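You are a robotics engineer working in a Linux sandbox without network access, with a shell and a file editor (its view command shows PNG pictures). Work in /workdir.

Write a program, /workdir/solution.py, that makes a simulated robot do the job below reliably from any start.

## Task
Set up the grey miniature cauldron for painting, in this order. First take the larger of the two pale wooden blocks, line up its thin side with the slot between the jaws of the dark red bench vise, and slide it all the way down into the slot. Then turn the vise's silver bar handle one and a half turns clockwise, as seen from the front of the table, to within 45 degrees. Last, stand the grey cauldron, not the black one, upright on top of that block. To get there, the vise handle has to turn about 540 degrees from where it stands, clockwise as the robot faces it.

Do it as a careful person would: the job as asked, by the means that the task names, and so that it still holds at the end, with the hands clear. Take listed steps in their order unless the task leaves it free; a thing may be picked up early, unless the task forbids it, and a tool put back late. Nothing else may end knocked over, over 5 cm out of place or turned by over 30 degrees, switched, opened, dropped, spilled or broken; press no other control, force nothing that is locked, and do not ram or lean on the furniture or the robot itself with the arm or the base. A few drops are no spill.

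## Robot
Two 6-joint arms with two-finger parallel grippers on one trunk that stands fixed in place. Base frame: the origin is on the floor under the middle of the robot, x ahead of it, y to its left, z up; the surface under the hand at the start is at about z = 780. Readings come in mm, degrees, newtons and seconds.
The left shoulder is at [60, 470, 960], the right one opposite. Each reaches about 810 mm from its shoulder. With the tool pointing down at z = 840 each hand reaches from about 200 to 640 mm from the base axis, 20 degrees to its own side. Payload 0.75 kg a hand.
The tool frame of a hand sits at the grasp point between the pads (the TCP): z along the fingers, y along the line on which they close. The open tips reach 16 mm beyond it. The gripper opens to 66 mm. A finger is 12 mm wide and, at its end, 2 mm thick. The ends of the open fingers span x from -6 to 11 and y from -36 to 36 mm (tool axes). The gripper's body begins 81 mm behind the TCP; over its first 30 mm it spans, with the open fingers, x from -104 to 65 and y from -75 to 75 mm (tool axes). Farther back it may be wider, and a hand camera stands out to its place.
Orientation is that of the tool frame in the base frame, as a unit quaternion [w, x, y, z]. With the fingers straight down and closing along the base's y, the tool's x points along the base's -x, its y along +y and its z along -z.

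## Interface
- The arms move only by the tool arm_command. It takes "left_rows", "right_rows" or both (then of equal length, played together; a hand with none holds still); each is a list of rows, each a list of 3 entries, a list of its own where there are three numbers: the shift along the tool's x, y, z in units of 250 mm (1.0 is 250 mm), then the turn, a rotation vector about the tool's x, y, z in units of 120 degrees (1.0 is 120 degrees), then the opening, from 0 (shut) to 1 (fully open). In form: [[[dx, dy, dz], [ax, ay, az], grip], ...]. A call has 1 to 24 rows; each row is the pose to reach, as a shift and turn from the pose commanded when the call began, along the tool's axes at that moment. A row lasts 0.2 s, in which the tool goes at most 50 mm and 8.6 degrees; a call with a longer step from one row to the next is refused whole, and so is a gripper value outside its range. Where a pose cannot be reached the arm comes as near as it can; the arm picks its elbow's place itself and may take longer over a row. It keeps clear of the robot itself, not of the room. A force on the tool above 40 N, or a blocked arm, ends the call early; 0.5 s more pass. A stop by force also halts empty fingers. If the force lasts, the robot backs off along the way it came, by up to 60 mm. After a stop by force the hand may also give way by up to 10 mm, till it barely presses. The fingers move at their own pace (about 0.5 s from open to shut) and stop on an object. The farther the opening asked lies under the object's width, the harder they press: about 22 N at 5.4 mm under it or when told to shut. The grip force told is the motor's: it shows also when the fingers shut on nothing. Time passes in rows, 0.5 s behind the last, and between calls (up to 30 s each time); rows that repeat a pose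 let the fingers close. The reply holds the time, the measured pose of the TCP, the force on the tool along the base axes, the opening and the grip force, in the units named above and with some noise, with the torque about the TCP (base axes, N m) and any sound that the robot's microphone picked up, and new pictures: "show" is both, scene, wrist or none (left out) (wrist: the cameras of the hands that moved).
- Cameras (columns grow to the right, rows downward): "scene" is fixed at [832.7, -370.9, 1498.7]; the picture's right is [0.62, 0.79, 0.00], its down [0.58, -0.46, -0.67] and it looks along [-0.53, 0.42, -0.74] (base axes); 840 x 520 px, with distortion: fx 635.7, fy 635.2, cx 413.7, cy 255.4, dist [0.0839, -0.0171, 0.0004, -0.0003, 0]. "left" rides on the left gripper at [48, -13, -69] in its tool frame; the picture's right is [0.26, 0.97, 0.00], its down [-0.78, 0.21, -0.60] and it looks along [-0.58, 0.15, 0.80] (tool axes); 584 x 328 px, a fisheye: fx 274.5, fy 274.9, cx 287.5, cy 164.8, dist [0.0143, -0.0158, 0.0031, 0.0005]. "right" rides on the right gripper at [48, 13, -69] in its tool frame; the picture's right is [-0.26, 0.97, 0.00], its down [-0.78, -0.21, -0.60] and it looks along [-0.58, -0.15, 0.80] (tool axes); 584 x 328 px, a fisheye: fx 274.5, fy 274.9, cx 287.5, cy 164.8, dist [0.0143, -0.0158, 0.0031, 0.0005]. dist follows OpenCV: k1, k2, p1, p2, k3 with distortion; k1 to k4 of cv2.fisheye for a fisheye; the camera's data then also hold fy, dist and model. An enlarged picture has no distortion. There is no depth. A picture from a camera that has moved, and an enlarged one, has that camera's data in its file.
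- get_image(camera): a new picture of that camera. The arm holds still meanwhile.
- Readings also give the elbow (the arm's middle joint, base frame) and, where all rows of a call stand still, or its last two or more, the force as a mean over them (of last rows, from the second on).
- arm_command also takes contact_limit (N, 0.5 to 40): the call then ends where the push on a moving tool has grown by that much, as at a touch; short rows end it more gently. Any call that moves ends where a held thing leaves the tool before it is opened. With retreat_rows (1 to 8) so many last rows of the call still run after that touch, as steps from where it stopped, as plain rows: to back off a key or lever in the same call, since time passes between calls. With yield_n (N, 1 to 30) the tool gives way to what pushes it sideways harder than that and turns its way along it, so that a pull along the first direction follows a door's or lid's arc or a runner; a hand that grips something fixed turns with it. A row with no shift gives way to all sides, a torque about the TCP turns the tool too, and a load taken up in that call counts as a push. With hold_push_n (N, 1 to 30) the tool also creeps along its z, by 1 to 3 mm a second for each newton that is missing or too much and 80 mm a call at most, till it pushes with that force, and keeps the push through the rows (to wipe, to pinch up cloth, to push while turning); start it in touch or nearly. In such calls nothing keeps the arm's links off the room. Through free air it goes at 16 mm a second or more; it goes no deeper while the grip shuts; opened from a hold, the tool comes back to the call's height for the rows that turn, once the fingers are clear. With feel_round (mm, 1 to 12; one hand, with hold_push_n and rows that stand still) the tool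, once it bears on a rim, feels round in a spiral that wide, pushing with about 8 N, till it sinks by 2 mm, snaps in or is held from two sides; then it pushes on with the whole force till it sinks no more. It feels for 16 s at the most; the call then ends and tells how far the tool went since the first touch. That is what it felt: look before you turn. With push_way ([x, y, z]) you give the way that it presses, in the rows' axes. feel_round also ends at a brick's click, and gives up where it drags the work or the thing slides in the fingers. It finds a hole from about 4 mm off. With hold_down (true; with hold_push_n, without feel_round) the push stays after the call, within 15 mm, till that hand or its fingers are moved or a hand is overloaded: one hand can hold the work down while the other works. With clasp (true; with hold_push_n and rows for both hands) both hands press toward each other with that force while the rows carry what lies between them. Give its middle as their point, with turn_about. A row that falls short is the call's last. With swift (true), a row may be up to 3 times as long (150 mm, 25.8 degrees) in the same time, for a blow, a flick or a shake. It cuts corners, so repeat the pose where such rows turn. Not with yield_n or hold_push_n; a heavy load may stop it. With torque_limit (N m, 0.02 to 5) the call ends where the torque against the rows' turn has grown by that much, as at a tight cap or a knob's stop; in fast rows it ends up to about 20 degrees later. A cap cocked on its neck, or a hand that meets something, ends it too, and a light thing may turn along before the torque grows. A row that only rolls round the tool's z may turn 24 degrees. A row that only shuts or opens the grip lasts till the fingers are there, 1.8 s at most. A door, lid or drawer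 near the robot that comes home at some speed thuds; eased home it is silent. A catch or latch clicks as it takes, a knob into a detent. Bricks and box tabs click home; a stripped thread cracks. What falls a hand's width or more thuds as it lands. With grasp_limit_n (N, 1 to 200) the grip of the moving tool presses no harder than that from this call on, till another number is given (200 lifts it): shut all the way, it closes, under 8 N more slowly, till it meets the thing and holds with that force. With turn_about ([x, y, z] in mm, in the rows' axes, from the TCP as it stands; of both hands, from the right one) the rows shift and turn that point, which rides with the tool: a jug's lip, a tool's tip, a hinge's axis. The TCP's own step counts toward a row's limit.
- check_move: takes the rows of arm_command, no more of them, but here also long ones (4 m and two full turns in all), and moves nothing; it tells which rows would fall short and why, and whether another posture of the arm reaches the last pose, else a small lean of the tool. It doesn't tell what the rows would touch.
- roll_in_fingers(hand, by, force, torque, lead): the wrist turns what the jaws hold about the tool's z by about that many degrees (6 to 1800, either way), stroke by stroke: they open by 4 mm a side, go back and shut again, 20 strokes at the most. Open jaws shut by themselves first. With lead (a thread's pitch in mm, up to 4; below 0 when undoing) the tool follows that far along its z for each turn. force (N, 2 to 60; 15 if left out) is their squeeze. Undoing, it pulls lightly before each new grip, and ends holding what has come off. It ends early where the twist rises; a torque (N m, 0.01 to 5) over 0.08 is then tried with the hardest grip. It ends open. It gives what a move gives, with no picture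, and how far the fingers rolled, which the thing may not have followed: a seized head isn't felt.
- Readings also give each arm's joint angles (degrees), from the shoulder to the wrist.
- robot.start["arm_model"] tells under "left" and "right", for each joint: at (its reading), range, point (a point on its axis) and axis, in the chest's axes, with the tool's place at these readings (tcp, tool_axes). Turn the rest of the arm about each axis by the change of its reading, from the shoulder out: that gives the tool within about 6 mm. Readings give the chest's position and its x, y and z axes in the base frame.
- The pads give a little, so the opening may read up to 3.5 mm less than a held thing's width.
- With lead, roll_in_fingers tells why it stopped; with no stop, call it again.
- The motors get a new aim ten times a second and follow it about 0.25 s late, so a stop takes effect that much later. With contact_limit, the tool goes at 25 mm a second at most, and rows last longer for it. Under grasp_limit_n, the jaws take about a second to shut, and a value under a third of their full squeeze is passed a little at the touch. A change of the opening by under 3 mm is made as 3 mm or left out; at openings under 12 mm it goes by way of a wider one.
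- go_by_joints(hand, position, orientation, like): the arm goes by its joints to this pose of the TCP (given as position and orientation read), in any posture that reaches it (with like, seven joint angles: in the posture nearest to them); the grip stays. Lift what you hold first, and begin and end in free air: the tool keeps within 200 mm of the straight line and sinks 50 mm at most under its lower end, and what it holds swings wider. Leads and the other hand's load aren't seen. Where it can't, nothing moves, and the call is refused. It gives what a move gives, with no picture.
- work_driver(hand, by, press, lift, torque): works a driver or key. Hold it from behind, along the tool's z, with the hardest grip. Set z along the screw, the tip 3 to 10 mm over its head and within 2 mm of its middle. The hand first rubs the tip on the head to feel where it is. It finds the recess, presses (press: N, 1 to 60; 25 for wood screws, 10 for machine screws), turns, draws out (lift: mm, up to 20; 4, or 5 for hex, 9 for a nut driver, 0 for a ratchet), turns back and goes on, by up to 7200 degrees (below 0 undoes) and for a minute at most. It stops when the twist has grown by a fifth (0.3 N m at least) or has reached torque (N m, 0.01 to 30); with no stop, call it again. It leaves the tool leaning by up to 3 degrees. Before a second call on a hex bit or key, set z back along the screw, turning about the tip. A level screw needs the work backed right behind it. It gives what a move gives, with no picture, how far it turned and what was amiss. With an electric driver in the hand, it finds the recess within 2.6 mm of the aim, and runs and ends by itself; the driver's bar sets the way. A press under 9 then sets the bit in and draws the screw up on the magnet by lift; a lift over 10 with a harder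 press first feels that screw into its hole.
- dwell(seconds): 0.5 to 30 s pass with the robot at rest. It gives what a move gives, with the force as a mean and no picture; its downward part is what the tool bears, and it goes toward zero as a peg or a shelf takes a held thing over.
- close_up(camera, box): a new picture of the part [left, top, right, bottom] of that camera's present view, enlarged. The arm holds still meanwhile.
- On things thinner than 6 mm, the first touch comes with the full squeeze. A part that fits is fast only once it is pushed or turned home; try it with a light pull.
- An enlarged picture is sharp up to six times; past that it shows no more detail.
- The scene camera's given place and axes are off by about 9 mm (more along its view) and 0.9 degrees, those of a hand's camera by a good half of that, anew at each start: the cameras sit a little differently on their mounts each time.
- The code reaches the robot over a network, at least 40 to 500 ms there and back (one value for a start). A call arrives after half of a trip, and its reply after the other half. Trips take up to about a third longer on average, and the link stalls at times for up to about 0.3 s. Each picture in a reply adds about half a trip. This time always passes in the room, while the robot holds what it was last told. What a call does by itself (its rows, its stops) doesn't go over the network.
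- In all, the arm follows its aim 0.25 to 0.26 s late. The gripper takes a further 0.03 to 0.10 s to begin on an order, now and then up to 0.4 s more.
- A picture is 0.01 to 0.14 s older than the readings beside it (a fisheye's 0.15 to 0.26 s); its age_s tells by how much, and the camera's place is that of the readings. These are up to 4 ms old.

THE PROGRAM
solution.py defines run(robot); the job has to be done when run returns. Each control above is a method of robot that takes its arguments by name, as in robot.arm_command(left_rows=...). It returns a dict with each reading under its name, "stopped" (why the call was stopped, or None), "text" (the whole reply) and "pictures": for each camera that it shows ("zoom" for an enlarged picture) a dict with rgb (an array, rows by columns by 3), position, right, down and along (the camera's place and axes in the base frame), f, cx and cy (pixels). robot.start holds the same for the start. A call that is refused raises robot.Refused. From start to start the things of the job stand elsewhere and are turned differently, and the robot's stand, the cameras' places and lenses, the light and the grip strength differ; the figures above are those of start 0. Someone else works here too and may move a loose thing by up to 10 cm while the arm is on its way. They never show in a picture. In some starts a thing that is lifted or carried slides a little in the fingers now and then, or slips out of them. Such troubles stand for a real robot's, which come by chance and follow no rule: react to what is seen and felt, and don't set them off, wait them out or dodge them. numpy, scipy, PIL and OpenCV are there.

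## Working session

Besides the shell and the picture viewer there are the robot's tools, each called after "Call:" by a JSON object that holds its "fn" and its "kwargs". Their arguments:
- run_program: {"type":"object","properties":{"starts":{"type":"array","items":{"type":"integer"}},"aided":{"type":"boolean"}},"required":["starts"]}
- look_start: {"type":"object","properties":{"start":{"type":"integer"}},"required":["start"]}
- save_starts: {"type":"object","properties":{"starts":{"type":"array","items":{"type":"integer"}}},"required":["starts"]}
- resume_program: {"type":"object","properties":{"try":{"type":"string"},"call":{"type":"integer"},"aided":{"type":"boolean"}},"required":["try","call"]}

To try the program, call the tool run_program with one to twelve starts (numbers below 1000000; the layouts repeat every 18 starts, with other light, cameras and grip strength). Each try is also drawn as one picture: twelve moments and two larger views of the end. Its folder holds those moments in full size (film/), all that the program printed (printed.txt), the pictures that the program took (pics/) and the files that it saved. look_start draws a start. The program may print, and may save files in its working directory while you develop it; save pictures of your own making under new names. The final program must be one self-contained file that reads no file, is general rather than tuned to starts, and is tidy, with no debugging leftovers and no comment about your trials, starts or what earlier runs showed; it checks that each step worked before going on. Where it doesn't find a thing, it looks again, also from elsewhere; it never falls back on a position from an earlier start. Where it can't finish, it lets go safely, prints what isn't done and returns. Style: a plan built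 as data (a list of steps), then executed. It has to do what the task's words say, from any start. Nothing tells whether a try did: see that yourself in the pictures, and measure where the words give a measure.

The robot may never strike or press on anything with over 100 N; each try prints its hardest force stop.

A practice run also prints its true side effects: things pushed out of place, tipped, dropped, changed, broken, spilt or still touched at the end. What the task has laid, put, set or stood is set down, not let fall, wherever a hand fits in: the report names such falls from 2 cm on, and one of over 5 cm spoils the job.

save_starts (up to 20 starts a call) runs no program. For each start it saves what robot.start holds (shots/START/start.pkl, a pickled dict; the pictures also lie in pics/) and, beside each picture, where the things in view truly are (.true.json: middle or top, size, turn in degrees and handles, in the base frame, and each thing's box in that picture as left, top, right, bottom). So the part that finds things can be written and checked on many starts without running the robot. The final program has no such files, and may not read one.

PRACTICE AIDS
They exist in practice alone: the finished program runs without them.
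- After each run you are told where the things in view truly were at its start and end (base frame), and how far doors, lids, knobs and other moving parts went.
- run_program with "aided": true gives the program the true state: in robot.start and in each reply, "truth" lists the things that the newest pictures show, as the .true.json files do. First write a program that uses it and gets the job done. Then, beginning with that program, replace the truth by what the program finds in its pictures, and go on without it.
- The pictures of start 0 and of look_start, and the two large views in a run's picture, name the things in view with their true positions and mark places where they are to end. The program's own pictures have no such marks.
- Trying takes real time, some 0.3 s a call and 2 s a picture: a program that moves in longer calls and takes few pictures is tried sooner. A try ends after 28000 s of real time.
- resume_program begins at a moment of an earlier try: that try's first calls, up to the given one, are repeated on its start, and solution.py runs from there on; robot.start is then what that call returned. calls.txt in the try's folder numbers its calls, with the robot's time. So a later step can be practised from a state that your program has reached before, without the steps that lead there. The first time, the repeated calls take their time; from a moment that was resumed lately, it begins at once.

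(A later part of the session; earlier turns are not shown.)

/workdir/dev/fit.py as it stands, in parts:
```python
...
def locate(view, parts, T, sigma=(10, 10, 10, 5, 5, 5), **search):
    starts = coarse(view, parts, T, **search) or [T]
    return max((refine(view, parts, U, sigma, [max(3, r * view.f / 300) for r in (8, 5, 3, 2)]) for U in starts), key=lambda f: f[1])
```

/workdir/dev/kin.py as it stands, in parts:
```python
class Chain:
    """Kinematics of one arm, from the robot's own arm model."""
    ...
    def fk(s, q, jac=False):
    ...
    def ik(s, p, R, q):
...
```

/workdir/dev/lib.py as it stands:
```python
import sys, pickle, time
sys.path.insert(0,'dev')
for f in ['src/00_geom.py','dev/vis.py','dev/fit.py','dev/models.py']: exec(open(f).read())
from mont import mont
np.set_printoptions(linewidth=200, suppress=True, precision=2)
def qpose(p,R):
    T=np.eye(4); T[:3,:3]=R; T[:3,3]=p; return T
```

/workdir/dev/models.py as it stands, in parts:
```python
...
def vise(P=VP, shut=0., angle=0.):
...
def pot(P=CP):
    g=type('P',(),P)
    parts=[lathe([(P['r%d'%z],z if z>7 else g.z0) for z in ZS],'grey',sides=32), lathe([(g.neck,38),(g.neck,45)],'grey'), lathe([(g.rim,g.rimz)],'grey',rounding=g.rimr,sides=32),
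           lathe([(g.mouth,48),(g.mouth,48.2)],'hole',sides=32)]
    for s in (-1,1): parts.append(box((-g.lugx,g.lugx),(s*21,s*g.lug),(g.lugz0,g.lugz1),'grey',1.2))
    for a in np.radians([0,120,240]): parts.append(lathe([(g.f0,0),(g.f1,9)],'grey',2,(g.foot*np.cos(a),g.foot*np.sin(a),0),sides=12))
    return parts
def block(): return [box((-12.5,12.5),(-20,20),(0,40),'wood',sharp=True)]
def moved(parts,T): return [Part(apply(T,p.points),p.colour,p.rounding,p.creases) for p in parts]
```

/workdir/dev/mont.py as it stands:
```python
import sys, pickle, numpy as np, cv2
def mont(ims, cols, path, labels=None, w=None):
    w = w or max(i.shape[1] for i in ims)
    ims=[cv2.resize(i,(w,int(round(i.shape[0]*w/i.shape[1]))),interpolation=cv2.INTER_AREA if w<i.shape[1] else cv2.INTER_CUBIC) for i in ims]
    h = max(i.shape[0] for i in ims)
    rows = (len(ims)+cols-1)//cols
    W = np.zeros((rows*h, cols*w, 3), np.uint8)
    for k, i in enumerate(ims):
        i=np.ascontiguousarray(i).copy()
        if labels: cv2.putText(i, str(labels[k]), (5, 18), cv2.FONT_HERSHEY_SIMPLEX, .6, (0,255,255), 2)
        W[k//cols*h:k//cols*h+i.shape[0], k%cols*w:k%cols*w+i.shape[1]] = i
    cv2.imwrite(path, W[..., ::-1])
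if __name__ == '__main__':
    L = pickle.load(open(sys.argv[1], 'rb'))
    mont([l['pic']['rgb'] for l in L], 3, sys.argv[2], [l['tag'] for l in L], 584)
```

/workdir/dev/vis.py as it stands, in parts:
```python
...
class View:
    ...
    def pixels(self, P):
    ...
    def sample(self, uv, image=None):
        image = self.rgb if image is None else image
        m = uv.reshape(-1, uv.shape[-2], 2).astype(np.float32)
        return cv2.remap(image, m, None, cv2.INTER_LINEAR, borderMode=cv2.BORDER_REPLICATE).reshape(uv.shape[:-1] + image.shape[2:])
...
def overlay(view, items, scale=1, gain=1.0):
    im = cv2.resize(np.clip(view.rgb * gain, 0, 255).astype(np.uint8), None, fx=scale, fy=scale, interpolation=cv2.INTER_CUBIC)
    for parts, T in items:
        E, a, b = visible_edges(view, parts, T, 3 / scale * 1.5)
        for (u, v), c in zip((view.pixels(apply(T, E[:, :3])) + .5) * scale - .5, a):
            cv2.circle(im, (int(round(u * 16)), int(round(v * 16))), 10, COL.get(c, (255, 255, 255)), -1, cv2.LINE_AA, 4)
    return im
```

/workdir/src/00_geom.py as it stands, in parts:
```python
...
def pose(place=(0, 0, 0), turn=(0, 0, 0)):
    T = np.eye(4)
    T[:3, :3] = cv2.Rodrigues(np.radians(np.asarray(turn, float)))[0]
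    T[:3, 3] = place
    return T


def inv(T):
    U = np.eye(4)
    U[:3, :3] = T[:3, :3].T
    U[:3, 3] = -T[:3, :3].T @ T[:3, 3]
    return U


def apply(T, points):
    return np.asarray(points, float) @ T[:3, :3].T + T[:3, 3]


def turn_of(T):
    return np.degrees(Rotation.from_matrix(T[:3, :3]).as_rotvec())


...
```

View /workdir/pics/a.png

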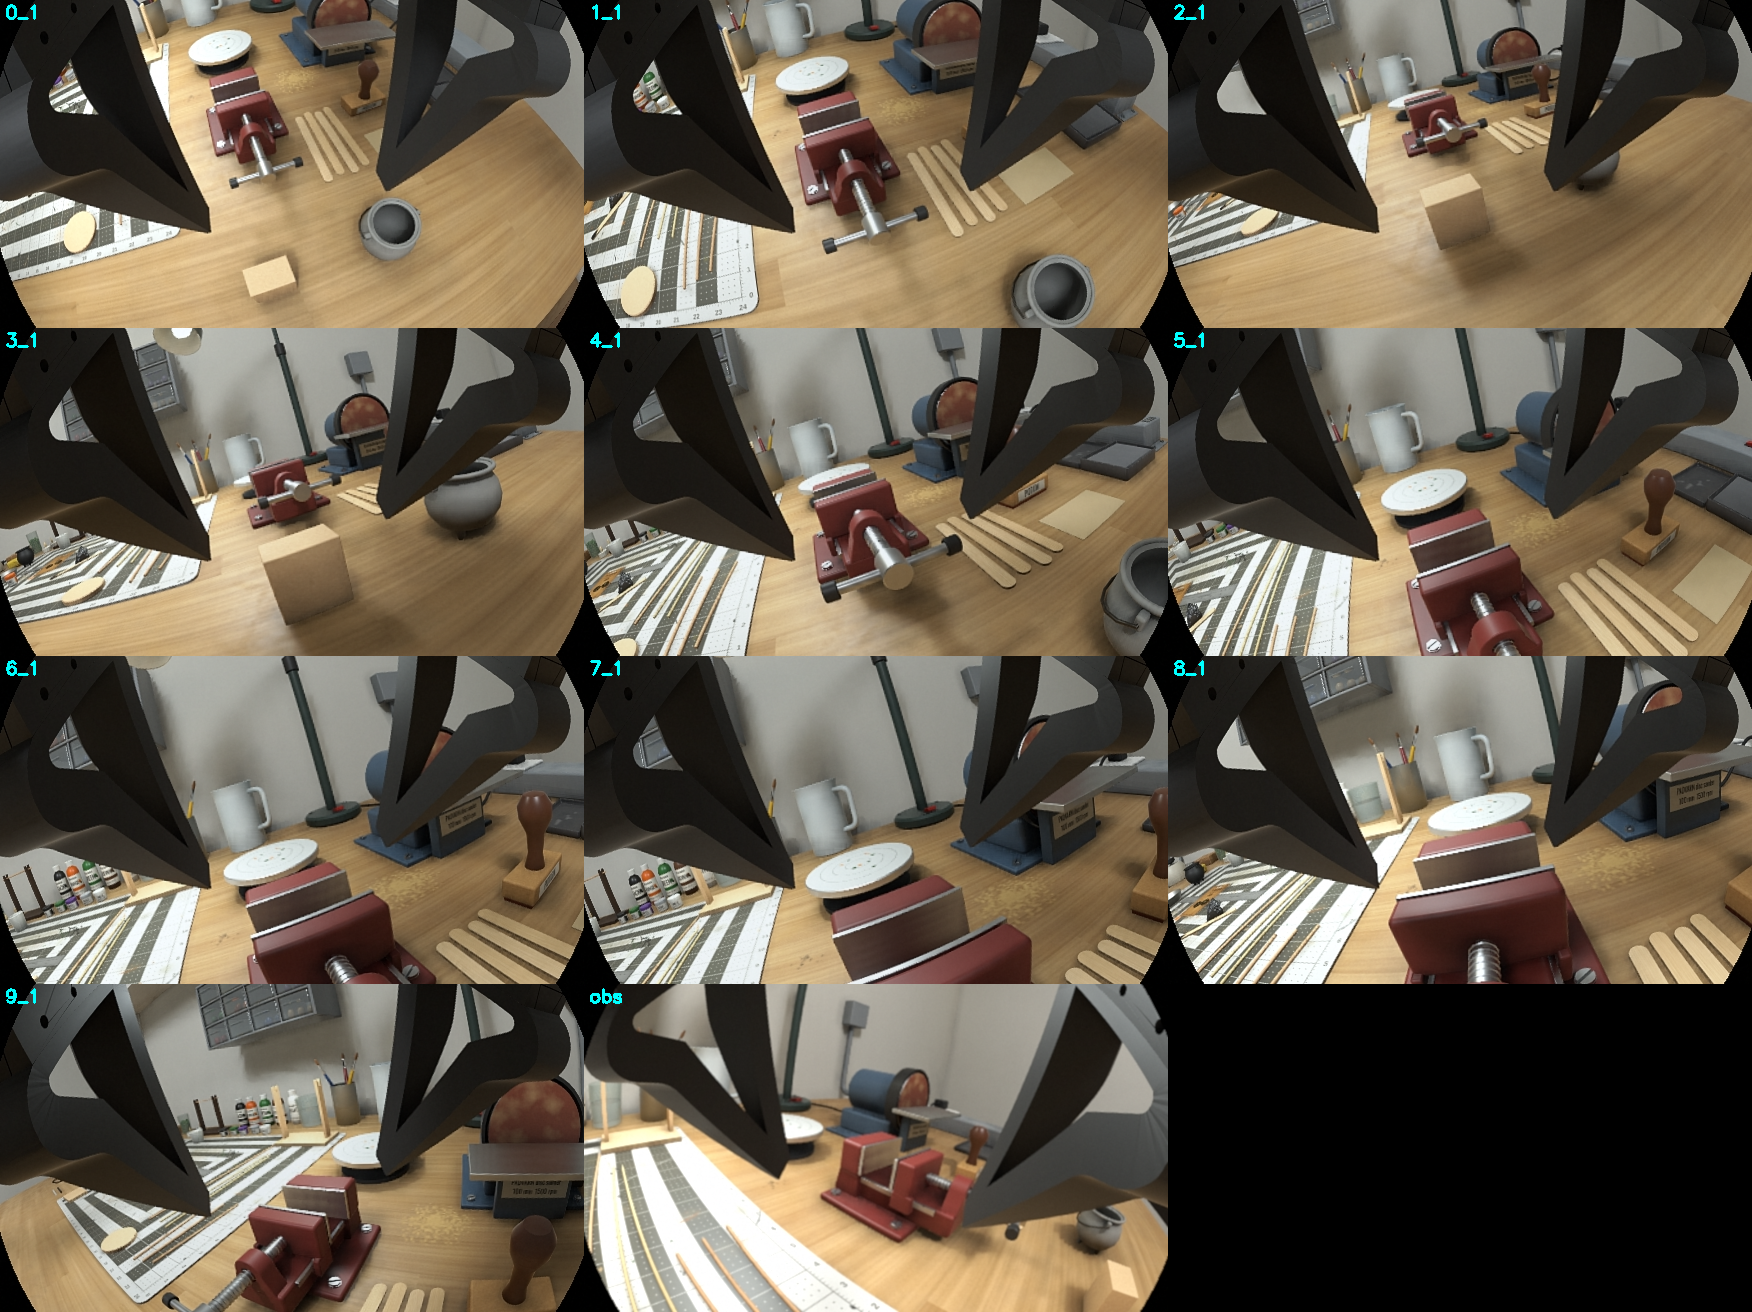

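View /workdir/pics/b.png

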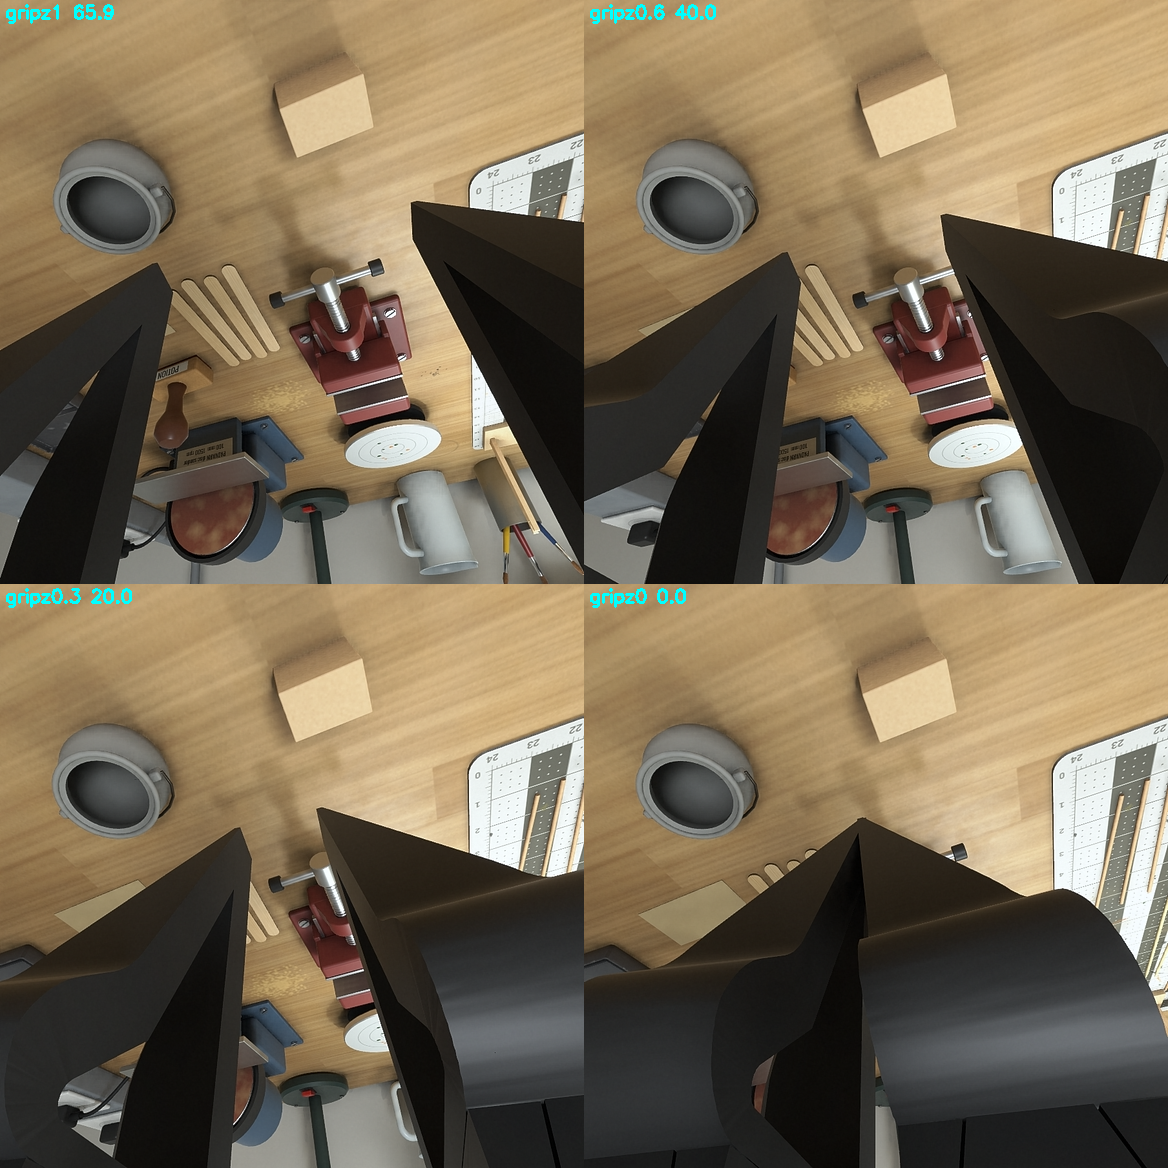

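```bash
cd /workdir; cat > dev/t6.py <<'E'
exec(open('dev/lib.py').read())
P=pickle.load(open('dev/P.pkl','rb'))
out={}
for st,vy in ((0,-80),(12,-80),(2,120)):
    L=pickle.load(open(f'runs/006_start{st}/log.pkl','rb'))
    parts=vise(P)+moved(pot(P),pose([-221,-90,0]))+moved(block(),pose([-221,30,0]))
    W=pose([631,vy,780])
    print('start',st)
    ims=[];res=[]
    for l in L:
        if l['tag'].startswith('grip') and l['tag'] not in('grip1','gripz1'): continue
        v=View(l['pic'])
        T0=inv(v.pose)@W
        T,q,sd=locate(v,parts,T0,depths=(-8,0,8),rolls=(-4,0,4))
        cam=W@inv(T)
        tcp=qpose(l['p'],l['R'])
        true=cam@inv(v.pose)@tcp
        print(l['tag'].ljust(7),'q %.2f'%q,'dpos',true[:3,3]-tcp[:3,3],'drot',turn_of(true@inv(tcp)),'tool',turn_of(inv(tcp)@true),'sd',sd, l['q'][[0,1,3,4,5,6]].round(0))
        res.append((l['tag'],l['q'],tcp,true,q,sd))
        ims.append(overlay(v,[(parts,T)])[::-1,::-1])
    out[st]=res
    mont(ims[1:20:2],3,f'pics/e{st}.png',None,584)
pickle.dump(out,open('dev/E.pkl','wb'))
E
python3 dev/t6.py
```

```text
start 0
0_0     q 0.49 dpos [-3.76  4.72  5.54] drot [ 2.86  0.22 -5.35] tool [-2.39 -0.11  5.58] sd [0.48 0.64 0.85 0.64 0.34 0.15] [48. 32. 53. -2. 90. 47.]
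0_1     q 0.50 dpos [-4.23  6.13  4.7 ] drot [ 2.2  -0.15 -5.51] tool [-2.19 -0.1   5.52] sd [0.43 0.55 0.62 0.5  0.25 0.13] [49. 34. 55. -0. 91. 49.]
1_0     q 0.49 dpos [-5.2   4.85  4.42] drot [ 3.59 -0.01 -5.03] tool [-2.14 -0.3   5.79] sd [0.46 0.49 0.71 0.5  0.28 0.16] [45. 39. 52. -9. 77. 45.]
1_1     q 0.44 dpos [-4.96  4.99  3.95] drot [ 3.14 -0.31 -5.24] tool [-2.23 -0.26  5.69] sd [0.31 0.46 0.48 0.41 0.2  0.15] [46. 42. 53. -7. 79. 47.]
2_0     q 0.36 dpos [-10.82   7.44   2.33] drot [ 3.82  1.35 -4.03] tool [-1.02  0.91  5.55] sd [0.75 0.78 0.73 0.28 0.22 0.19] [ 67.  25.  90. -36.  52.  85.]
2_1     q 0.38 dpos [-10.97   5.13   1.56] drot [ 4.8   0.76 -4.3 ] tool [-2.03  0.76  6.12] sd [0.82 0.75 0.63 0.34 0.19 0.18] [ 68.  28.  92. -35.  54.  87.]
3_0     q 0.36 dpos [-12.61   5.24  -1.07] drot [ 4.5   2.   -2.96] tool [-0.86  1.65  5.43] sd [0.57 0.67 0.62 0.19 0.18 0.15] [ 67.  30.  93. -60.  49. 104.]
3_1     q 0.48 dpos [-12.3    3.39  -1.96] drot [ 5.6   1.32 -3.17] tool [-1.73  1.31  6.2 ] sd [0.45 0.64 0.39 0.18 0.11 0.15] [ 68.  33.  94. -58.  50. 106.]
4_0     q 0.52 dpos [-8.99  4.4   0.5 ] drot [ 5.84  0.6  -3.26] tool [-2.18  0.23  6.34] sd [0.94 0.37 0.51 0.35 0.27 0.2 ] [ 52.  33.  80. -44.  45.  76.]
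4_1     q 0.47 dpos [-8.78  4.83  1.32] drot [ 5.55  0.29 -3.62] tool [-2.16  0.32  6.26] sd [0.31 0.4  0.35 0.24 0.15 0.16] [ 53.  36.  81. -42.  47.  78.]
5_0     q 0.40 dpos [-7.77  3.76  1.68] drot [ 5.37 -0.49 -3.49] tool [-2.39 -0.73  5.91] sd [1.74 0.55 1.58 0.63 0.65 0.83] [ 44.  45.  47. -24.  62.  49.]
5_1     q 0.44 dpos [-7.12  4.3   2.06] drot [ 4.95 -1.05 -4.06] tool [-2.33 -1.01  5.98] sd [0.8  0.34 0.54 0.37 0.54 0.28] [ 44.  48.  48. -23.  64.  50.]
6_0     q 0.27 dpos [-7.79  1.12 -1.24] drot [ 5.35 -0.27  1.3 ] tool [-4.47 -0.44  3.19] sd [3.04 1.48 1.88 1.17 1.97 2.03] [ 44.  45.  56. -44.  47.  64.]
6_1     q 0.43 dpos [-8.05  4.16  1.66] drot [ 6.16  0.04 -2.89] tool [-2.38  0.06  6.37] sd [0.76 0.3  0.36 0.3  0.43 0.32] [ 45.  48.  58. -42.  48.  66.]
7_0     q 0.20 dpos [-1.43  5.77 -8.01] drot [ 1.49 -0.17  3.97] tool [-3.99 -0.18 -1.45] sd [7.74 4.8  6.11 4.23 4.91 4.3 ] [ 41.  54.  40. -38.  51.  55.]
7_1     q 0.43 dpos [-8.28  3.05  0.98] drot [ 6.09 -1.24 -2.08] tool [-2.91 -1.23  5.74] sd [1.31 0.58 0.66 0.59 0.46 0.57] [ 42.  57.  42. -37.  52.  57.]
8_0     q 0.28 dpos [-7.76  2.44  2.34] drot [ 5.23 -0.73 -1.44] tool [-2.33 -2.29  4.4 ] sd [1.6  0.73 0.94 0.71 1.42 1.11] [ 38.  47.  56. -26.  40.  31.]
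8_1     q 0.15 dpos [-2.26  5.03  3.75] drot [4.13 1.81 0.03] tool [-3.6   0.46  2.67] sd [0.77 0.45 0.37 0.42 0.57 0.54] [ 39.  50.  56. -20.  41.  32.]
9_0     q 0.44 dpos [-3.91 -2.76  6.19] drot [ 4.45  0.94 -5.32] tool [ 0.75 -2.38  6.53] sd [1.15 0.93 1.05 0.85 0.65 0.54] [ 29.  25.  84.  18.  34. -35.]
9_1     q 0.51 dpos [-2.33 -1.8   7.11] drot [ 4.01  0.62 -5.69] tool [ 0.73 -2.68  6.42] sd [0.49 0.47 0.48 0.57 0.39 0.37] [ 30.  28.  86.  20.  36. -34.]
grip1   q 0.48 dpos [-5.49  5.77  4.26] drot [ 3.04 -0.09 -5.36] tool [-2.12 -0.04  5.78] sd [0.4  0.5  0.51 0.38 0.2  0.12] [52. 30. 70. -8. 75. 53.]
gripz1  q 0.30 dpos [-4.8   7.63 10.15] drot [ 1.83  1.07 -5.17] tool [-0.96  1.12  5.39] sd [0.27 0.38 0.36 0.31 0.13 0.09] [52. 30. 70. -8. 75. 53.]
obs     q 0.39 dpos [-2.2  -5.31 -1.77] drot [ 1.45  1.   -0.73] tool [0.67 1.75 0.38] sd [0.23 0.6  0.35 0.38 0.16 0.25] [ 32.  42.  67.  31.  42. -50.]
obsz    q 0.48 dpos [-2.38 -7.22 -2.08] drot [ 1.68  0.64 -0.71] tool [0.32 1.8  0.63] sd [0.21 0.35 0.15 0.22 0.12 0.16] [ 32.  42.  67.  31.  42. -50.]
start 12
0_0     q 0.47 dpos [ 1.35 -7.87  6.51] drot [ 0.97  3.42 -0.16] tool [-1.01  3.38  0.41] sd [0.43 0.56 0.73 0.63 0.32 0.13] [48. 32. 54. -2. 89. 47.]
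0_1     q 0.52 dpos [ 1.53 -6.88  8.03] drot [ 0.72  3.36 -0.36] tool [-0.72  3.35  0.35] sd [0.39 0.49 0.57 0.5  0.25 0.12] [49. 34. 55.  0. 91. 49.]
1_0     q 0.47 dpos [-0.71 -8.51 -0.15] drot [ 0.83  3.21 -0.59] tool [-0.67  3.17  0.93] sd [0.98 0.38 0.8  0.5  0.5  0.2 ] [45. 39. 51. -9. 78. 45.]
1_1     q 0.51 dpos [ 0.04 -8.14  5.23] drot [ 0.92  3.3  -0.68] tool [-0.8   3.29  0.82] sd [0.34 0.36 0.42 0.38 0.21 0.13] [46. 41. 53. -7. 79. 47.]
2_0     q 0.37 dpos [  0.66 -13.84  -0.32] drot [-0.54  2.33 -2.1 ] tool [1.58 2.22 1.64] sd [0.61 0.59 0.57 0.3  0.18 0.15] [ 67.  25.  90. -37.  52.  85.]
2_1     q 0.36 dpos [  0.77 -14.06   0.76] drot [-0.44  2.23 -2.3 ] tool [1.53 2.24 1.77] sd [0.64 0.65 0.59 0.32 0.18 0.16] [ 68.  28.  92. -35.  54.  87.]
3_0     q 0.37 dpos [  2.7  -16.77  -1.83] drot [-0.69  1.83 -2.56] tool [2.35 1.74 1.35] sd [0.48 0.5  0.48 0.2  0.15 0.13] [ 67.  30.  93. -60.  49. 104.]
3_1     q 0.44 dpos [  1.99 -16.77  -0.15] drot [-0.44  1.63 -2.71] tool [2.21 1.65 1.61] sd [0.39 0.56 0.37 0.15 0.11 0.14] [ 68.  33.  94. -58.  51. 105.]
4_0     q 0.55 dpos [  1.   -14.55  -2.15] drot [ 0.34  2.45 -2.08] tool [1.12 2.36 1.91] sd [0.8  0.28 0.41 0.33 0.28 0.19] [ 52.  33.  80. -44.  45.  76.]
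4_1     q 0.52 dpos [  0.44 -14.62  -0.61] drot [ 0.37  2.29 -2.18] tool [1.03 2.3  1.95] sd [0.39 0.31 0.28 0.24 0.15 0.14] [ 52.  36.  81. -42.  47.  77.]
5_0     q 0.52 dpos [ -1.41 -10.49  -2.18] drot [ 1.1   2.34 -0.84] tool [-0.44  2.29  1.4 ] sd [1.47 0.41 1.29 0.54 0.55 0.69] [ 43.  45.  47. -25.  62.  49.]
5_1     q 0.54 dpos [ -1.32 -10.62  -0.48] drot [ 1.08  2.43 -1.09] tool [-0.41  2.44  1.47] sd [0.74 0.23 0.5  0.32 0.44 0.27] [ 44.  47.  49. -23.  64.  51.]
6_0     q 0.47 dpos [-1.94 -9.47 -3.94] drot [-0.54  1.26 -3.76] tool [3.18 1.23 2.1 ] sd [3.25 1.26 2.12 2.56 1.55 3.33] [ 44.  45.  56. -44.  47.  64.]
6_1     q 0.50 dpos [ -0.28 -14.16  -2.56] drot [ 0.77  1.84 -1.86] tool [0.75 1.85 1.87] sd [0.7  0.29 0.32 0.32 0.34 0.35] [ 45.  48.  58. -42.  48.  66.]
7_0     q 0.00 dpos [-2.36 -7.25 -6.99] drot [-1.69 -0.14 -3.43] tool [ 3.71 -0.11  0.94] sd None [ 41.  55.  40. -38.  50.  55.]
7_1     q 0.53 dpos [ -0.16 -13.14  -1.45] drot [ 1.26  1.9  -1.18] tool [-0.08  1.91  1.71] sd [0.68 0.38 0.36 0.46 0.31 0.37] [ 42.  57.  42. -37.  52.  58.]
8_0     q 0.40 dpos [-1.26 -8.48 -3.21] drot [-0.75  1.11 -3.61] tool [2.7  1.63 2.2 ] sd [1.95 0.86 1.18 1.46 1.31 1.56] [ 38.  48.  53. -29.  42.  35.]
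8_1     q 0.41 dpos [  0.56 -13.21  -0.02] drot [ 1.26  1.95 -1.62] tool [-0.37  1.59  2.31] sd [0.44 0.19 0.24 0.25 0.26 0.26] [ 38.  51.  53. -22.  43.  35.]
9_0     q 0.53 dpos [  1.83 -11.46   1.91] drot [ 2.05  2.31 -0.98] tool [-1.77 -0.04  2.72] sd [0.9  0.8  0.82 0.77 0.48 0.43] [ 29.  25.  84.  18.  34. -35.]
9_1     q 0.56 dpos [  2.44 -10.4    3.59] drot [ 1.82  2.3  -1.24] tool [-1.71  0.1   2.68] sd [0.41 0.48 0.39 0.55 0.33 0.33] [ 30.  28.  85.  20.  36. -33.]
grip1   q 0.47 dpos [-0.21 -8.37  5.78] drot [ 0.43  3.31 -0.9 ] tool [-0.29  3.32  0.92] sd [0.36 0.45 0.46 0.39 0.19 0.12] [52. 30. 70. -8. 75. 53.]
gripz1  q 0.46 dpos [-0.61 -8.51  5.47] drot [ 0.44  3.27 -0.99] tool [-0.29  3.28  1.02] sd [0.18 0.24 0.27 0.22 0.1  0.06] [52. 30. 70. -8. 75. 53.]
obs     q 0.29 dpos [ -5.41  -4.94 -10.68] drot [ 4.6  -4.38 -4.28] tool [-1.96  2.38  7.01] sd [0.3  0.85 0.36 0.65 0.23 0.33] [ 32.  42.  68.  32.  42. -51.]
obsz    q 0.49 dpos [ -5.92  -6.53 -10.61] drot [ 5.36 -4.84 -4.31] tool [-2.52  2.87  7.49] sd [0.19 0.35 0.13 0.22 0.11 0.15] [ 32.  42.  68.  32.  42. -51.]
start 2
0_0     q 0.48 dpos [-0.65 -2.25  4.89] drot [ 0.76 -0.19  0.54] tool [-0.81 -0.2  -0.45] sd [0.55 0.62 0.92 0.65 0.36 0.15] [45. 24. 66. -2. 84. 44.]
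0_1     q 0.50 dpos [-0.25 -2.4   5.46] drot [ 0.69 -0.31  0.5 ] tool [-0.69 -0.31 -0.51] sd [0.39 0.54 0.67 0.52 0.25 0.13] [46. 27. 67. -0. 86. 46.]
1_0     q 0.42 dpos [-2.56 -2.53  2.7 ] drot [ 0.67 -0.48  0.27] tool [-0.73 -0.47 -0.06] sd [1.14 0.48 1.09 0.61 0.52 0.21] [42. 32. 64. -9. 72. 42.]
1_1     q 0.48 dpos [-2.14 -3.17  3.29] drot [ 0.71 -0.63  0.22] tool [-0.74 -0.62 -0.1 ] sd [1.   0.41 0.74 0.46 0.38 0.18] [43. 34. 66. -7. 73. 44.]
2_0     q 0.42 dpos [-4.9  -3.51  3.45] drot [-0.38 -0.67 -0.68] tool [ 0.68 -0.65  0.42] sd [0.58 0.69 0.73 0.28 0.21 0.18] [ 61.  10. 114. -41.  42.  87.]
2_1     q 0.39 dpos [-4.25 -4.72  3.9 ] drot [-0.36 -0.66 -0.63] tool [ 0.62 -0.65  0.37] sd [0.58 0.69 0.62 0.26 0.18 0.18] [ 62.  13. 115. -39.  44.  88.]
3_0     q 0.43 dpos [-5.92 -6.08  2.46] drot [-0.58 -0.54 -0.84] tool [ 1.01 -0.54  0.18] sd [0.58 0.56 0.54 0.19 0.16 0.16] [ 61.  17. 116. -71.  40. 114.]
3_1     q 0.44 dpos [-5.29 -6.49  2.65] drot [-1.   -0.76 -1.03] tool [ 1.44 -0.75  0.02] sd [0.42 0.67 0.41 0.15 0.12 0.18] [ 62.  20. 118. -69.  42. 116.]
4_0     q 0.44 dpos [-4.47 -5.01  1.88] drot [-0.01 -0.46 -0.48] tool [ 0.32 -0.44  0.37] sd [0.99 0.36 0.59 0.41 0.32 0.23] [ 49.  28.  89. -46.  40.  77.]
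4_1     q 0.50 dpos [-4.68 -5.58  2.24] drot [ 0.11 -0.7  -0.52] tool [ 0.23 -0.7   0.48] sd [0.69 0.36 0.44 0.28 0.2  0.16] [ 49.  30.  91. -45.  41.  79.]
5_0     q 0.21 dpos [-5.99 -3.23  0.73] drot [ 0.33 -0.77 -0.15] tool [-0.2  -0.75  0.33] sd [1.95 0.65 1.55 0.66 0.89 1.1 ] [ 40.  38.  60. -25.  56.  48.]
5_1     q 0.38 dpos [-4.54 -3.94  1.79] drot [ 0.4  -0.89 -0.06] tool [-0.32 -0.89  0.23] sd [0.85 0.29 0.62 0.4  0.54 0.29] [ 41.  40.  62. -23.  57.  50.]
6_0     q 0.26 dpos [-6.08 -2.28 -1.28] drot [-0.71 -1.71 -1.19] tool [ 1.33 -1.73  0.3 ] sd [3.54 1.88 2.12 2.47 2.68 3.18] [ 41.  39.  68. -47.  40.  67.]
6_1     q 0.28 dpos [-3.76 -6.08  3.35] drot [ 0.88  0.05 -1.04] tool [0.11 0.05 1.36] sd [0.89 0.46 0.42 0.51 0.57 0.42] [ 42.  42.  70. -45.  42.  69.]
7_0     q 0.19 dpos [-1.28 -1.97 -5.17] drot [-0.2  -1.91 -0.55] tool [ 0.51 -1.91  0.26] sd [7.83 5.22 6.08 4.49 4.91 4.46] [ 38.  47.  56. -41.  43.  59.]
7_1     q 0.34 dpos [-5.72 -5.54  1.33] drot [ 0.49 -1.1  -0.53] tool [ 0.02 -1.11  0.72] sd [0.78 0.55 0.38 0.64 0.55 0.51] [ 39.  49.  57. -40.  44.  60.]
8_0     q 0.64 dpos [-8.02 -1.27 -3.69] drot [ 0.46 -0.73 -0.89] tool [ 0.05 -0.38  1.18] sd [2.44 1.36 1.73 1.52 1.31 1.69] [ 29.  30.  79.   5.  26. -11.]
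8_1     q 0.47 dpos [-7.75 -2.21 -1.15] drot [ 0.53 -0.7  -0.03] tool [-0.62 -0.27  0.56] sd [0.69 0.41 0.43 0.45 0.36 0.36] [ 30.  34.  79.   6.  28. -10.]
9_0     q 0.57 dpos [-7.69 -0.08 -1.44] drot [ 0.85 -0.17 -0.3 ] tool [-0.3   0.52  0.69] sd [0.82 0.74 0.7  0.71 0.44 0.38] [ 25.  22.  89.  22.  34. -42.]
9_1     q 0.53 dpos [-6.47  0.88 -1.24] drot [ 0.55  0.05 -0.39] tool [-0.04  0.46  0.5 ] sd [0.3  0.41 0.33 0.39 0.23 0.22] [ 25.  24.  91.  24.  35. -41.]
grip1   q 0.48 dpos [-1.63 -2.78  5.1 ] drot [ 0.46 -0.3   0.3 ] tool [-0.5  -0.3  -0.22] sd [0.38 0.51 0.55 0.4  0.2  0.13] [49. 23. 80. -8. 71. 51.]
gripz1  q 0.44 dpos [-1.61 -2.44  4.37] drot [ 0.27 -0.36  0.23] tool [-0.3  -0.36 -0.19] sd [0.18 0.28 0.33 0.21 0.11 0.07] [49. 23. 80. -8. 71. 51.]
obs     q 0.45 dpos [-7.38 -1.21  6.38] drot [-0.59 -1.01  0.33] tool [ 0.71  0.11 -0.98] sd [0.23 0.7  0.37 0.43 0.16 0.25] [ 36.  47.  58.  26.  44. -43.]
obsz    q 0.46 dpos [-5.73  0.86  4.77] drot [-0.64 -1.19  0.51] tool [ 0.74  0.08 -1.23] sd [0.22 0.38 0.16 0.24 0.12 0.16] [ 36.  47.  58.  26.  44. -43.]
```

```bash
cd /workdir; cat > dev/t7.py <<'E'
exec(open('dev/lib.py').read()); exec(open('dev/base.py').read()); exec(open('dev/kin.py').read())
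from scipy.optimize import least_squares
out=pickle.load(open('dev/E.pkl','rb'))
for st,side in ((0,'right'),(12,'right'),(2,'left')):
    s=pickle.load(open(f'shots/{st}/start.pkl','rb')); C=Chain(s,side)
    R=[r for r in out[st] if not r[0].startswith('obs') and r[4]>.33 and r[5] is not None and r[5][0]<1.2]
    Q=[C.ik(r[2][:3,3],r[2][:3,:3],r[1][C.use]) for r in R]
    def model(x,q):
        a,B,J=C.fk(q,True)
        g=J[2]/5  # gravity lever
        return qpose(*C.fk(q+x[:6]+np.r_[0,x[12:16],0]*g))@pose([48,0,-69])@pose(x[6:9],x[9:12])@pose([-48,0,69])
    def res(x):
        e=[]
        for r,q in zip(R,Q):
            D=inv(r[3])@model(x,q); e+=list(D[:3,3]/.7)+list(turn_of(D)/.35)
        return np.r_[e,x[:6]/3,x[6:9]/3,x[9:12]/.5,x[12:]/.3]
    f=least_squares(res,np.zeros(16),loss='soft_l1')
    print(st,'dq',f.x[:6],'mount',f.x[6:12],'g',f.x[12:]); print('sd',np.sqrt(np.diag(np.linalg.inv(f.jac.T@f.jac))))
    for r,q in zip(R,Q):
        M=model(f.x,q); print('  ',r[0].ljust(7),r[3][:3,3]-M[:3,3],turn_of(r[3]@inv(M)))
E
python3 dev/t7.py
```

```text
0 dq [ 0.06 -0.58  0.9   1.17 -2.14  5.48] mount [ 3.77 -0.51 -5.16 -0.03 -0.18  0.09] g [-0.06  0.08  0.12 -0.18]
sd [0.09 0.45 0.43 0.17 0.22 0.53 0.69 0.94 0.94 0.19 0.17 0.51 0.17 0.27 0.3  0.35]
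   0_0     [ 0.72 -1.01  0.1 ] [0.26 0.33 0.  ]
   0_1     [-0.06  0.05 -0.63] [0.05 0.26 0.01]
   1_0     [-0.04 -0.96 -0.55] [ 0.04  0.22 -0.03]
   1_1     [-0.24 -1.17 -1.06] [0.11 0.2  0.03]
   2_0     [-0.61  3.8   0.94] [-1.06  0.14 -0.03]
   2_1     [-0.9  1.2  0.1] [ 0.13 -0.08 -0.  ]
   3_0     [-0.91  2.38  1.1 ] [-1.02  0.26 -0.13]
   3_1     [-0.58  0.49  0.04] [ 0.2  -0.14 -0.03]
   4_0     [ 0.73 -0.53 -0.4 ] [ 0.19 -0.15 -0.07]
   4_1     [ 0.82 -0.35  0.21] [ 0.15 -0.17 -0.03]
   5_1     [-0.79 -2.04 -1.54] [ 0.19 -0.64  0.03]
   6_1     [ 0.35 -2.07  0.44] [ 0.35 -0.04 -0.  ]
   9_0     [-1.61  0.12  0.65] [ 0.12 -0.49 -0.18]
   9_1     [-0.52  0.95  1.44] [ 0.24 -0.74 -0.12]
   grip1   [ 0.19  0.15 -0.4 ] [-0.01  0.2   0.01]
12 dq [-1.35  0.16  0.18  2.7   1.25 -0.89] mount [-1.58 -2.26 -6.21 -0.39 -0.02  0.02] g [ 0.02  0.02 -0.02  0.94]
sd [0.08 0.35 0.37 0.15 0.22 0.51 0.59 0.78 0.77 0.18 0.15 0.49 0.13 0.26 0.27 0.63]
   0_0     [ 0.87 -0.41  2.7 ] [-0.12  0.51  0.09]
   0_1     [0.74 0.35 3.51] [-0.36  0.35  0.08]
   1_0     [-0.6   0.3  -2.38] [-0.31  0.4  -0.02]
   1_1     [0.05 0.39 2.28] [-0.21  0.4   0.1 ]
   2_0     [-0.54 -0.86 -0.12] [-0.13 -0.07  0.07]
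   2_1     [ 0.05 -1.32  0.1 ] [ 0.05 -0.14  0.01]
   3_0     [ 0.43 -0.24 -0.82] [-0.09 -0.02  0.32]
   3_1     [ 0.31 -0.42 -0.01] [ 0.27 -0.14  0.27]
   4_0     [ 0.69  0.41 -0.8 ] [0.09 0.11 0.09]
   4_1     [ 0.64 -0.01 -0.03] [ 0.2  -0.05  0.12]
   5_1     [-0.65  0.64 -0.35] [ 0.08 -0.28 -0.03]
   6_1     [ 0.1   0.96 -0.53] [ 0.11 -0.6  -0.01]
   7_1     [0.36 1.28 0.77] [ 0.35 -0.62  0.25]
   8_1     [0.07 0.69 0.17] [ 0.14 -0.43 -0.22]
   9_0     [ 0.12 -0.7  -1.77] [0.44 0.26 0.04]
   9_1     [ 0.4  -0.1  -0.53] [ 0.17  0.2  -0.09]
   grip1   [-0.02 -0.35  2.63] [-0.36  0.35  0.13]
   gripz1  [-0.41 -0.49  2.32] [-0.35  0.31  0.04]
2 dq [ 0.38 -0.26 -0.12 -1.34 -0.16  0.97] mount [ 1.86 -2.93 -4.7   0.24  0.12  0.02] g [-0.18 -0.23 -0.07 -0.04]
sd [0.07 0.36 0.35 0.13 0.16 0.51 0.51 0.78 0.76 0.15 0.14 0.49 0.14 0.3  0.28 0.26]
   0_0     [ 0.8  -0.    1.46] [0.11 0.57 0.02]
   0_1     [0.65 0.06 1.98] [-0.01  0.53  0.05]
   1_0     [ 0.06  0.18 -0.26] [ 0.11  0.18 -0.04]
   1_1     [-0.06 -0.33  0.1 ] [ 0.11  0.11 -0.04]
   2_0     [-0.52  0.95 -0.33] [-0.19  0.03 -0.13]
   2_1     [-0.5   0.19 -0.1 ] [-0.12  0.09 -0.05]
   3_0     [ 0.05 -0.01 -0.31] [-0.22 -0.03  0.1 ]
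   3_1     [ 0.12  0.07 -0.36] [-0.57 -0.22 -0.07]
   4_0     [ 0.98  0.02 -0.26] [-0.06  0.11  0.06]
   4_1     [ 0.28 -0.31 -0.31] [ 0.09 -0.09  0.04]
   5_1     [-0.5   0.07 -0.36] [ 0.01 -0.27 -0.04]
   7_1     [-0.16 -0.25  0.66] [ 0.21 -0.63 -0.21]
   8_1     [-0.55 -0.92 -0.58] [-0.06 -0.8   0.27]
   9_0     [-0.74 -0.77 -0.5 ] [ 0.06 -0.42 -0.1 ]
   9_1     [ 0.36  0.07 -1.07] [-0.25 -0.17 -0.14]
   grip1   [0.14 0.02 1.46] [-0.01  0.55  0.12]
   gripz1  [0.16 0.37 0.73] [-0.2   0.48  0.05]
```

```bash
cd /workdir; grep -A2 "goto \[6\|goto \[590" runs/006_start*/printed.txt | cut -c1-170; python3 - <<'E'
exec(open('dev/lib.py').read())
L=pickle.load(open('runs/006_start0/log.pkl','rb'))
S={l['tag']:l for l in L}
g=lambda im:(255*(im/255.)**.55).astype(np.uint8)
mont([g(S[t]['pic']['rgb']) for t in ('grip1','grip0.6','grip0.3','grip0')],2,'pics/a.png',None,900)
E
```

```text
runs/006_start0/printed.txt:goto [590, -80.0, 900] 40.9 [ 45.1  47.4  57.7 -42.1  48.3  66.4] [-0.2  0.4 -0.   0.7  0.4 -0.4]
runs/006_start0/printed.txt-   6 0 [ 0.17  2.98  0.44  0.4   0.51 -0.09] [ 0.2  1.5 -6.1]
runs/006_start0/printed.txt-   6 1 [-0.24  0.49  0.41  0.13 -0.33 -0.04] [-8.4 -9.9  1.7]
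runs/006_start0/printed.txt:goto [631, -80.0, 895] 47.2 [ 42.2  56.5  41.1 -36.9  52.3  57.4] [ 0.1  0.3  1.2 -0.2 -0.4  0.2]
runs/006_start0/printed.txt-   7 0 [0.19 2.96 0.84 0.38 0.27 0.09] [ 4.9  6.4 -5.7]
runs/006_start0/printed.txt-   7 1 [-0.25  0.15  0.94  0.24 -0.5  -0.  ] [-2.9 -3.5  3.1]
runs/006_start0/printed.txt:goto [590, -110.0, 910] 54.2 [34.  37.3 72.   1.3 30.7 -1.9] [  4.7  12.9 -16.2 -20.6  10.7  33.1]
runs/006_start0/printed.txt-   8 0 [  5.45  14.78 -14.26 -25.52  11.2   35.51] [ 5.4  5.3 -5.2]
runs/006_start0/printed.txt-   8 1 [  4.72  12.82 -16.36 -21.07  10.25  33.64] [-1.7 -1.7  4.7]
--
runs/006_start12/printed.txt:goto [590, -80.0, 900] 44.1 [ 45.1  47.4  57.7 -42.1  48.2  66.4] [-0.2  0.4 -0.1  0.7  0.4 -0.4]
runs/006_start12/printed.txt-   6 0 [ 0.12  3.05  0.4   0.75  0.53 -0.45] [ 0.6  0.7 -7.4]
runs/006_start12/printed.txt-   6 1 [-0.01  0.44  0.3   0.1  -0.26  0.25] [-5.6 -6.4  1.7]
runs/006_start12/printed.txt:goto [631, -80.0, 895] 50.9 [ 42.2  56.5  41.2 -36.9  52.2  57.4] [ 0.1  0.2  1.4  0.  -0.5  0.3]
runs/006_start12/printed.txt-   7 0 [0.2  3.28 0.64 0.35 0.14 0.07] [ 4.3  5.1 -5.8]
runs/006_start12/printed.txt-   7 1 [-0.07  0.36  0.92 -0.3  -0.29  0.52] [-16.4 -16.1   0.5]
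runs/006_start12/printed.txt:goto [590, -110.0, 910] 58.3 [34.  37.3 72.   1.3 30.7 -1.9] [  4.7  14.  -19.3 -23.7  13.   36.6]
runs/006_start12/printed.txt-   8 0 [  5.23  15.39 -17.06 -28.33  13.56  38.65] [13.1  9.7 -4.5]
runs/006_start12/printed.txt-   8 1 [  4.32  13.33 -18.57 -23.83  11.88  36.88] [-12.6 -10.4   1.8]
--
runs/006_start2/printed.txt:goto [590, 120.0, 900] 38.8 [ 42.   41.2  69.4 -44.7  42.2  68.7] [-0.1  0.4 -0.1  0.5  0.5  0. ]
runs/006_start2/printed.txt-   6 0 [ 0.18  2.76  1.09 -0.01 -0.14  0.18] [ 6.7 -6.7 -5.1]
runs/006_start2/printed.txt-   6 1 [ 0.07  0.52  0.15 -0.55 -0.22  0.94] [0.1 1.  4.2]
runs/006_start2/printed.txt:goto [631, 120.0, 895] 44.9 [ 39.2  48.6  56.4 -39.4  44.6  60.3] [ 0.2  0.3  0.9 -0.2 -0.1  0.4]
runs/006_start2/printed.txt-   7 0 [0.26 2.93 1.21 0.18 0.15 0.34] [ 1.9 -2.9 -7.3]
runs/006_start2/printed.txt-   7 1 [-0.02  0.35  0.46 -0.13 -0.22  0.1 ] [-6.7  5.9  3.7]
runs/006_start2/printed.txt:goto [590, 150.0, 910] 52.1 [30.1 33.2 79.4  6.8 27.7 -9.8] [ 0.1  2.9 -0.3  0.1  0.6 -0.3]
runs/006_start2/printed.txt-   8 0 [ 0.13  2.32  1.63  0.1  -0.22  0.2 ] [ 0.4 -0.7 -7.8]
runs/006_start2/printed.txt-   8 1 [-0.08  0.31 -0.09 -0.22 -0.02  0.05] [ 2.  -0.9  5. ]
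```

View /workdir/pics/a.png

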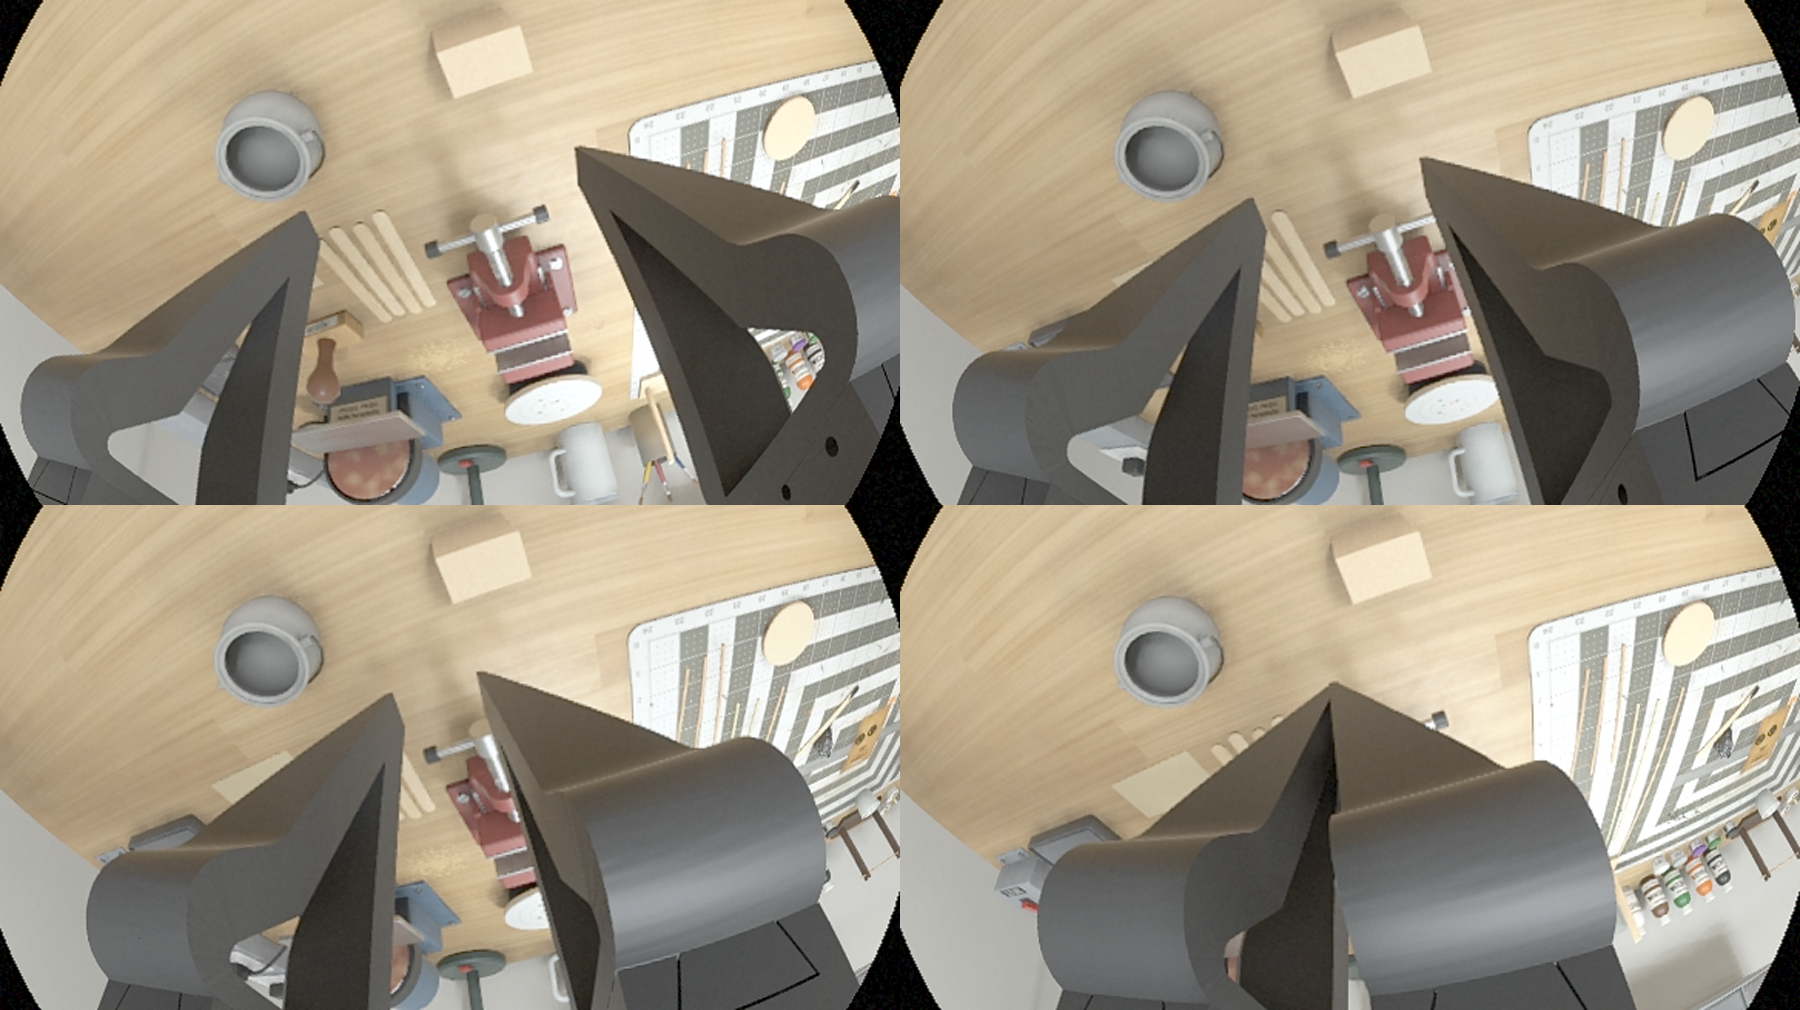

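```bash
cd /workdir; python3 - <<'E'
exec(open('dev/lib.py').read())
g=lambda im:(255*(np.clip(im,0,255)/255.)**.5).astype(np.uint8)
ims=[]
for st in (0,12,2):
    L=pickle.load(open(f'runs/006_start{st}/log.pkl','rb'))
    S={l['tag']:l for l in L}
    l=S['grip1']; v=View(l['pic']); T=inv(v.pose)@qpose(l['p'],l['R'])
    print(inv(T))
    for s in (-1,1):
        X,Z=np.meshgrid(np.arange(-30,45,1/6),np.arange(-70,30,1/6))
        P=np.stack([X,np.full_like(X,s*l['gap']/2),Z],-1)
        im=g(v.sample(v.pixels(apply(T,P))))
        for x in range(-30,45,10): cv2.line(im,((x+30)*6,0),((x+30)*6,600),(255,0,0) if x==0 else (0,160,160),1)
        for z in range(-70,30,10): cv2.line(im,(0,(z+70)*6),(450,(z+70)*6),(255,0,0) if z==0 else (0,160,160),1)
        ims.append(im)
mont([ims[i] for i in (0,2,4,1,3,5)],3,'pics/a.png')
E
```

```text
[[ -0.26  -0.78  -0.58  48.18]
 [  0.97  -0.21  -0.15  12.96]
 [ -0.    -0.6    0.8  -68.42]
 [  0.     0.     0.     1.  ]]
[[ -0.25  -0.78  -0.58  47.34]
 [  0.97  -0.2   -0.15  13.16]
 [  0.    -0.6    0.8  -68.14]
 [  0.     0.     0.     1.  ]]
[[  0.26  -0.78  -0.58  47.52]
 [  0.97   0.21   0.15 -13.15]
 [ -0.    -0.6    0.8  -70.85]
 [  0.     0.     0.     1.  ]]
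```

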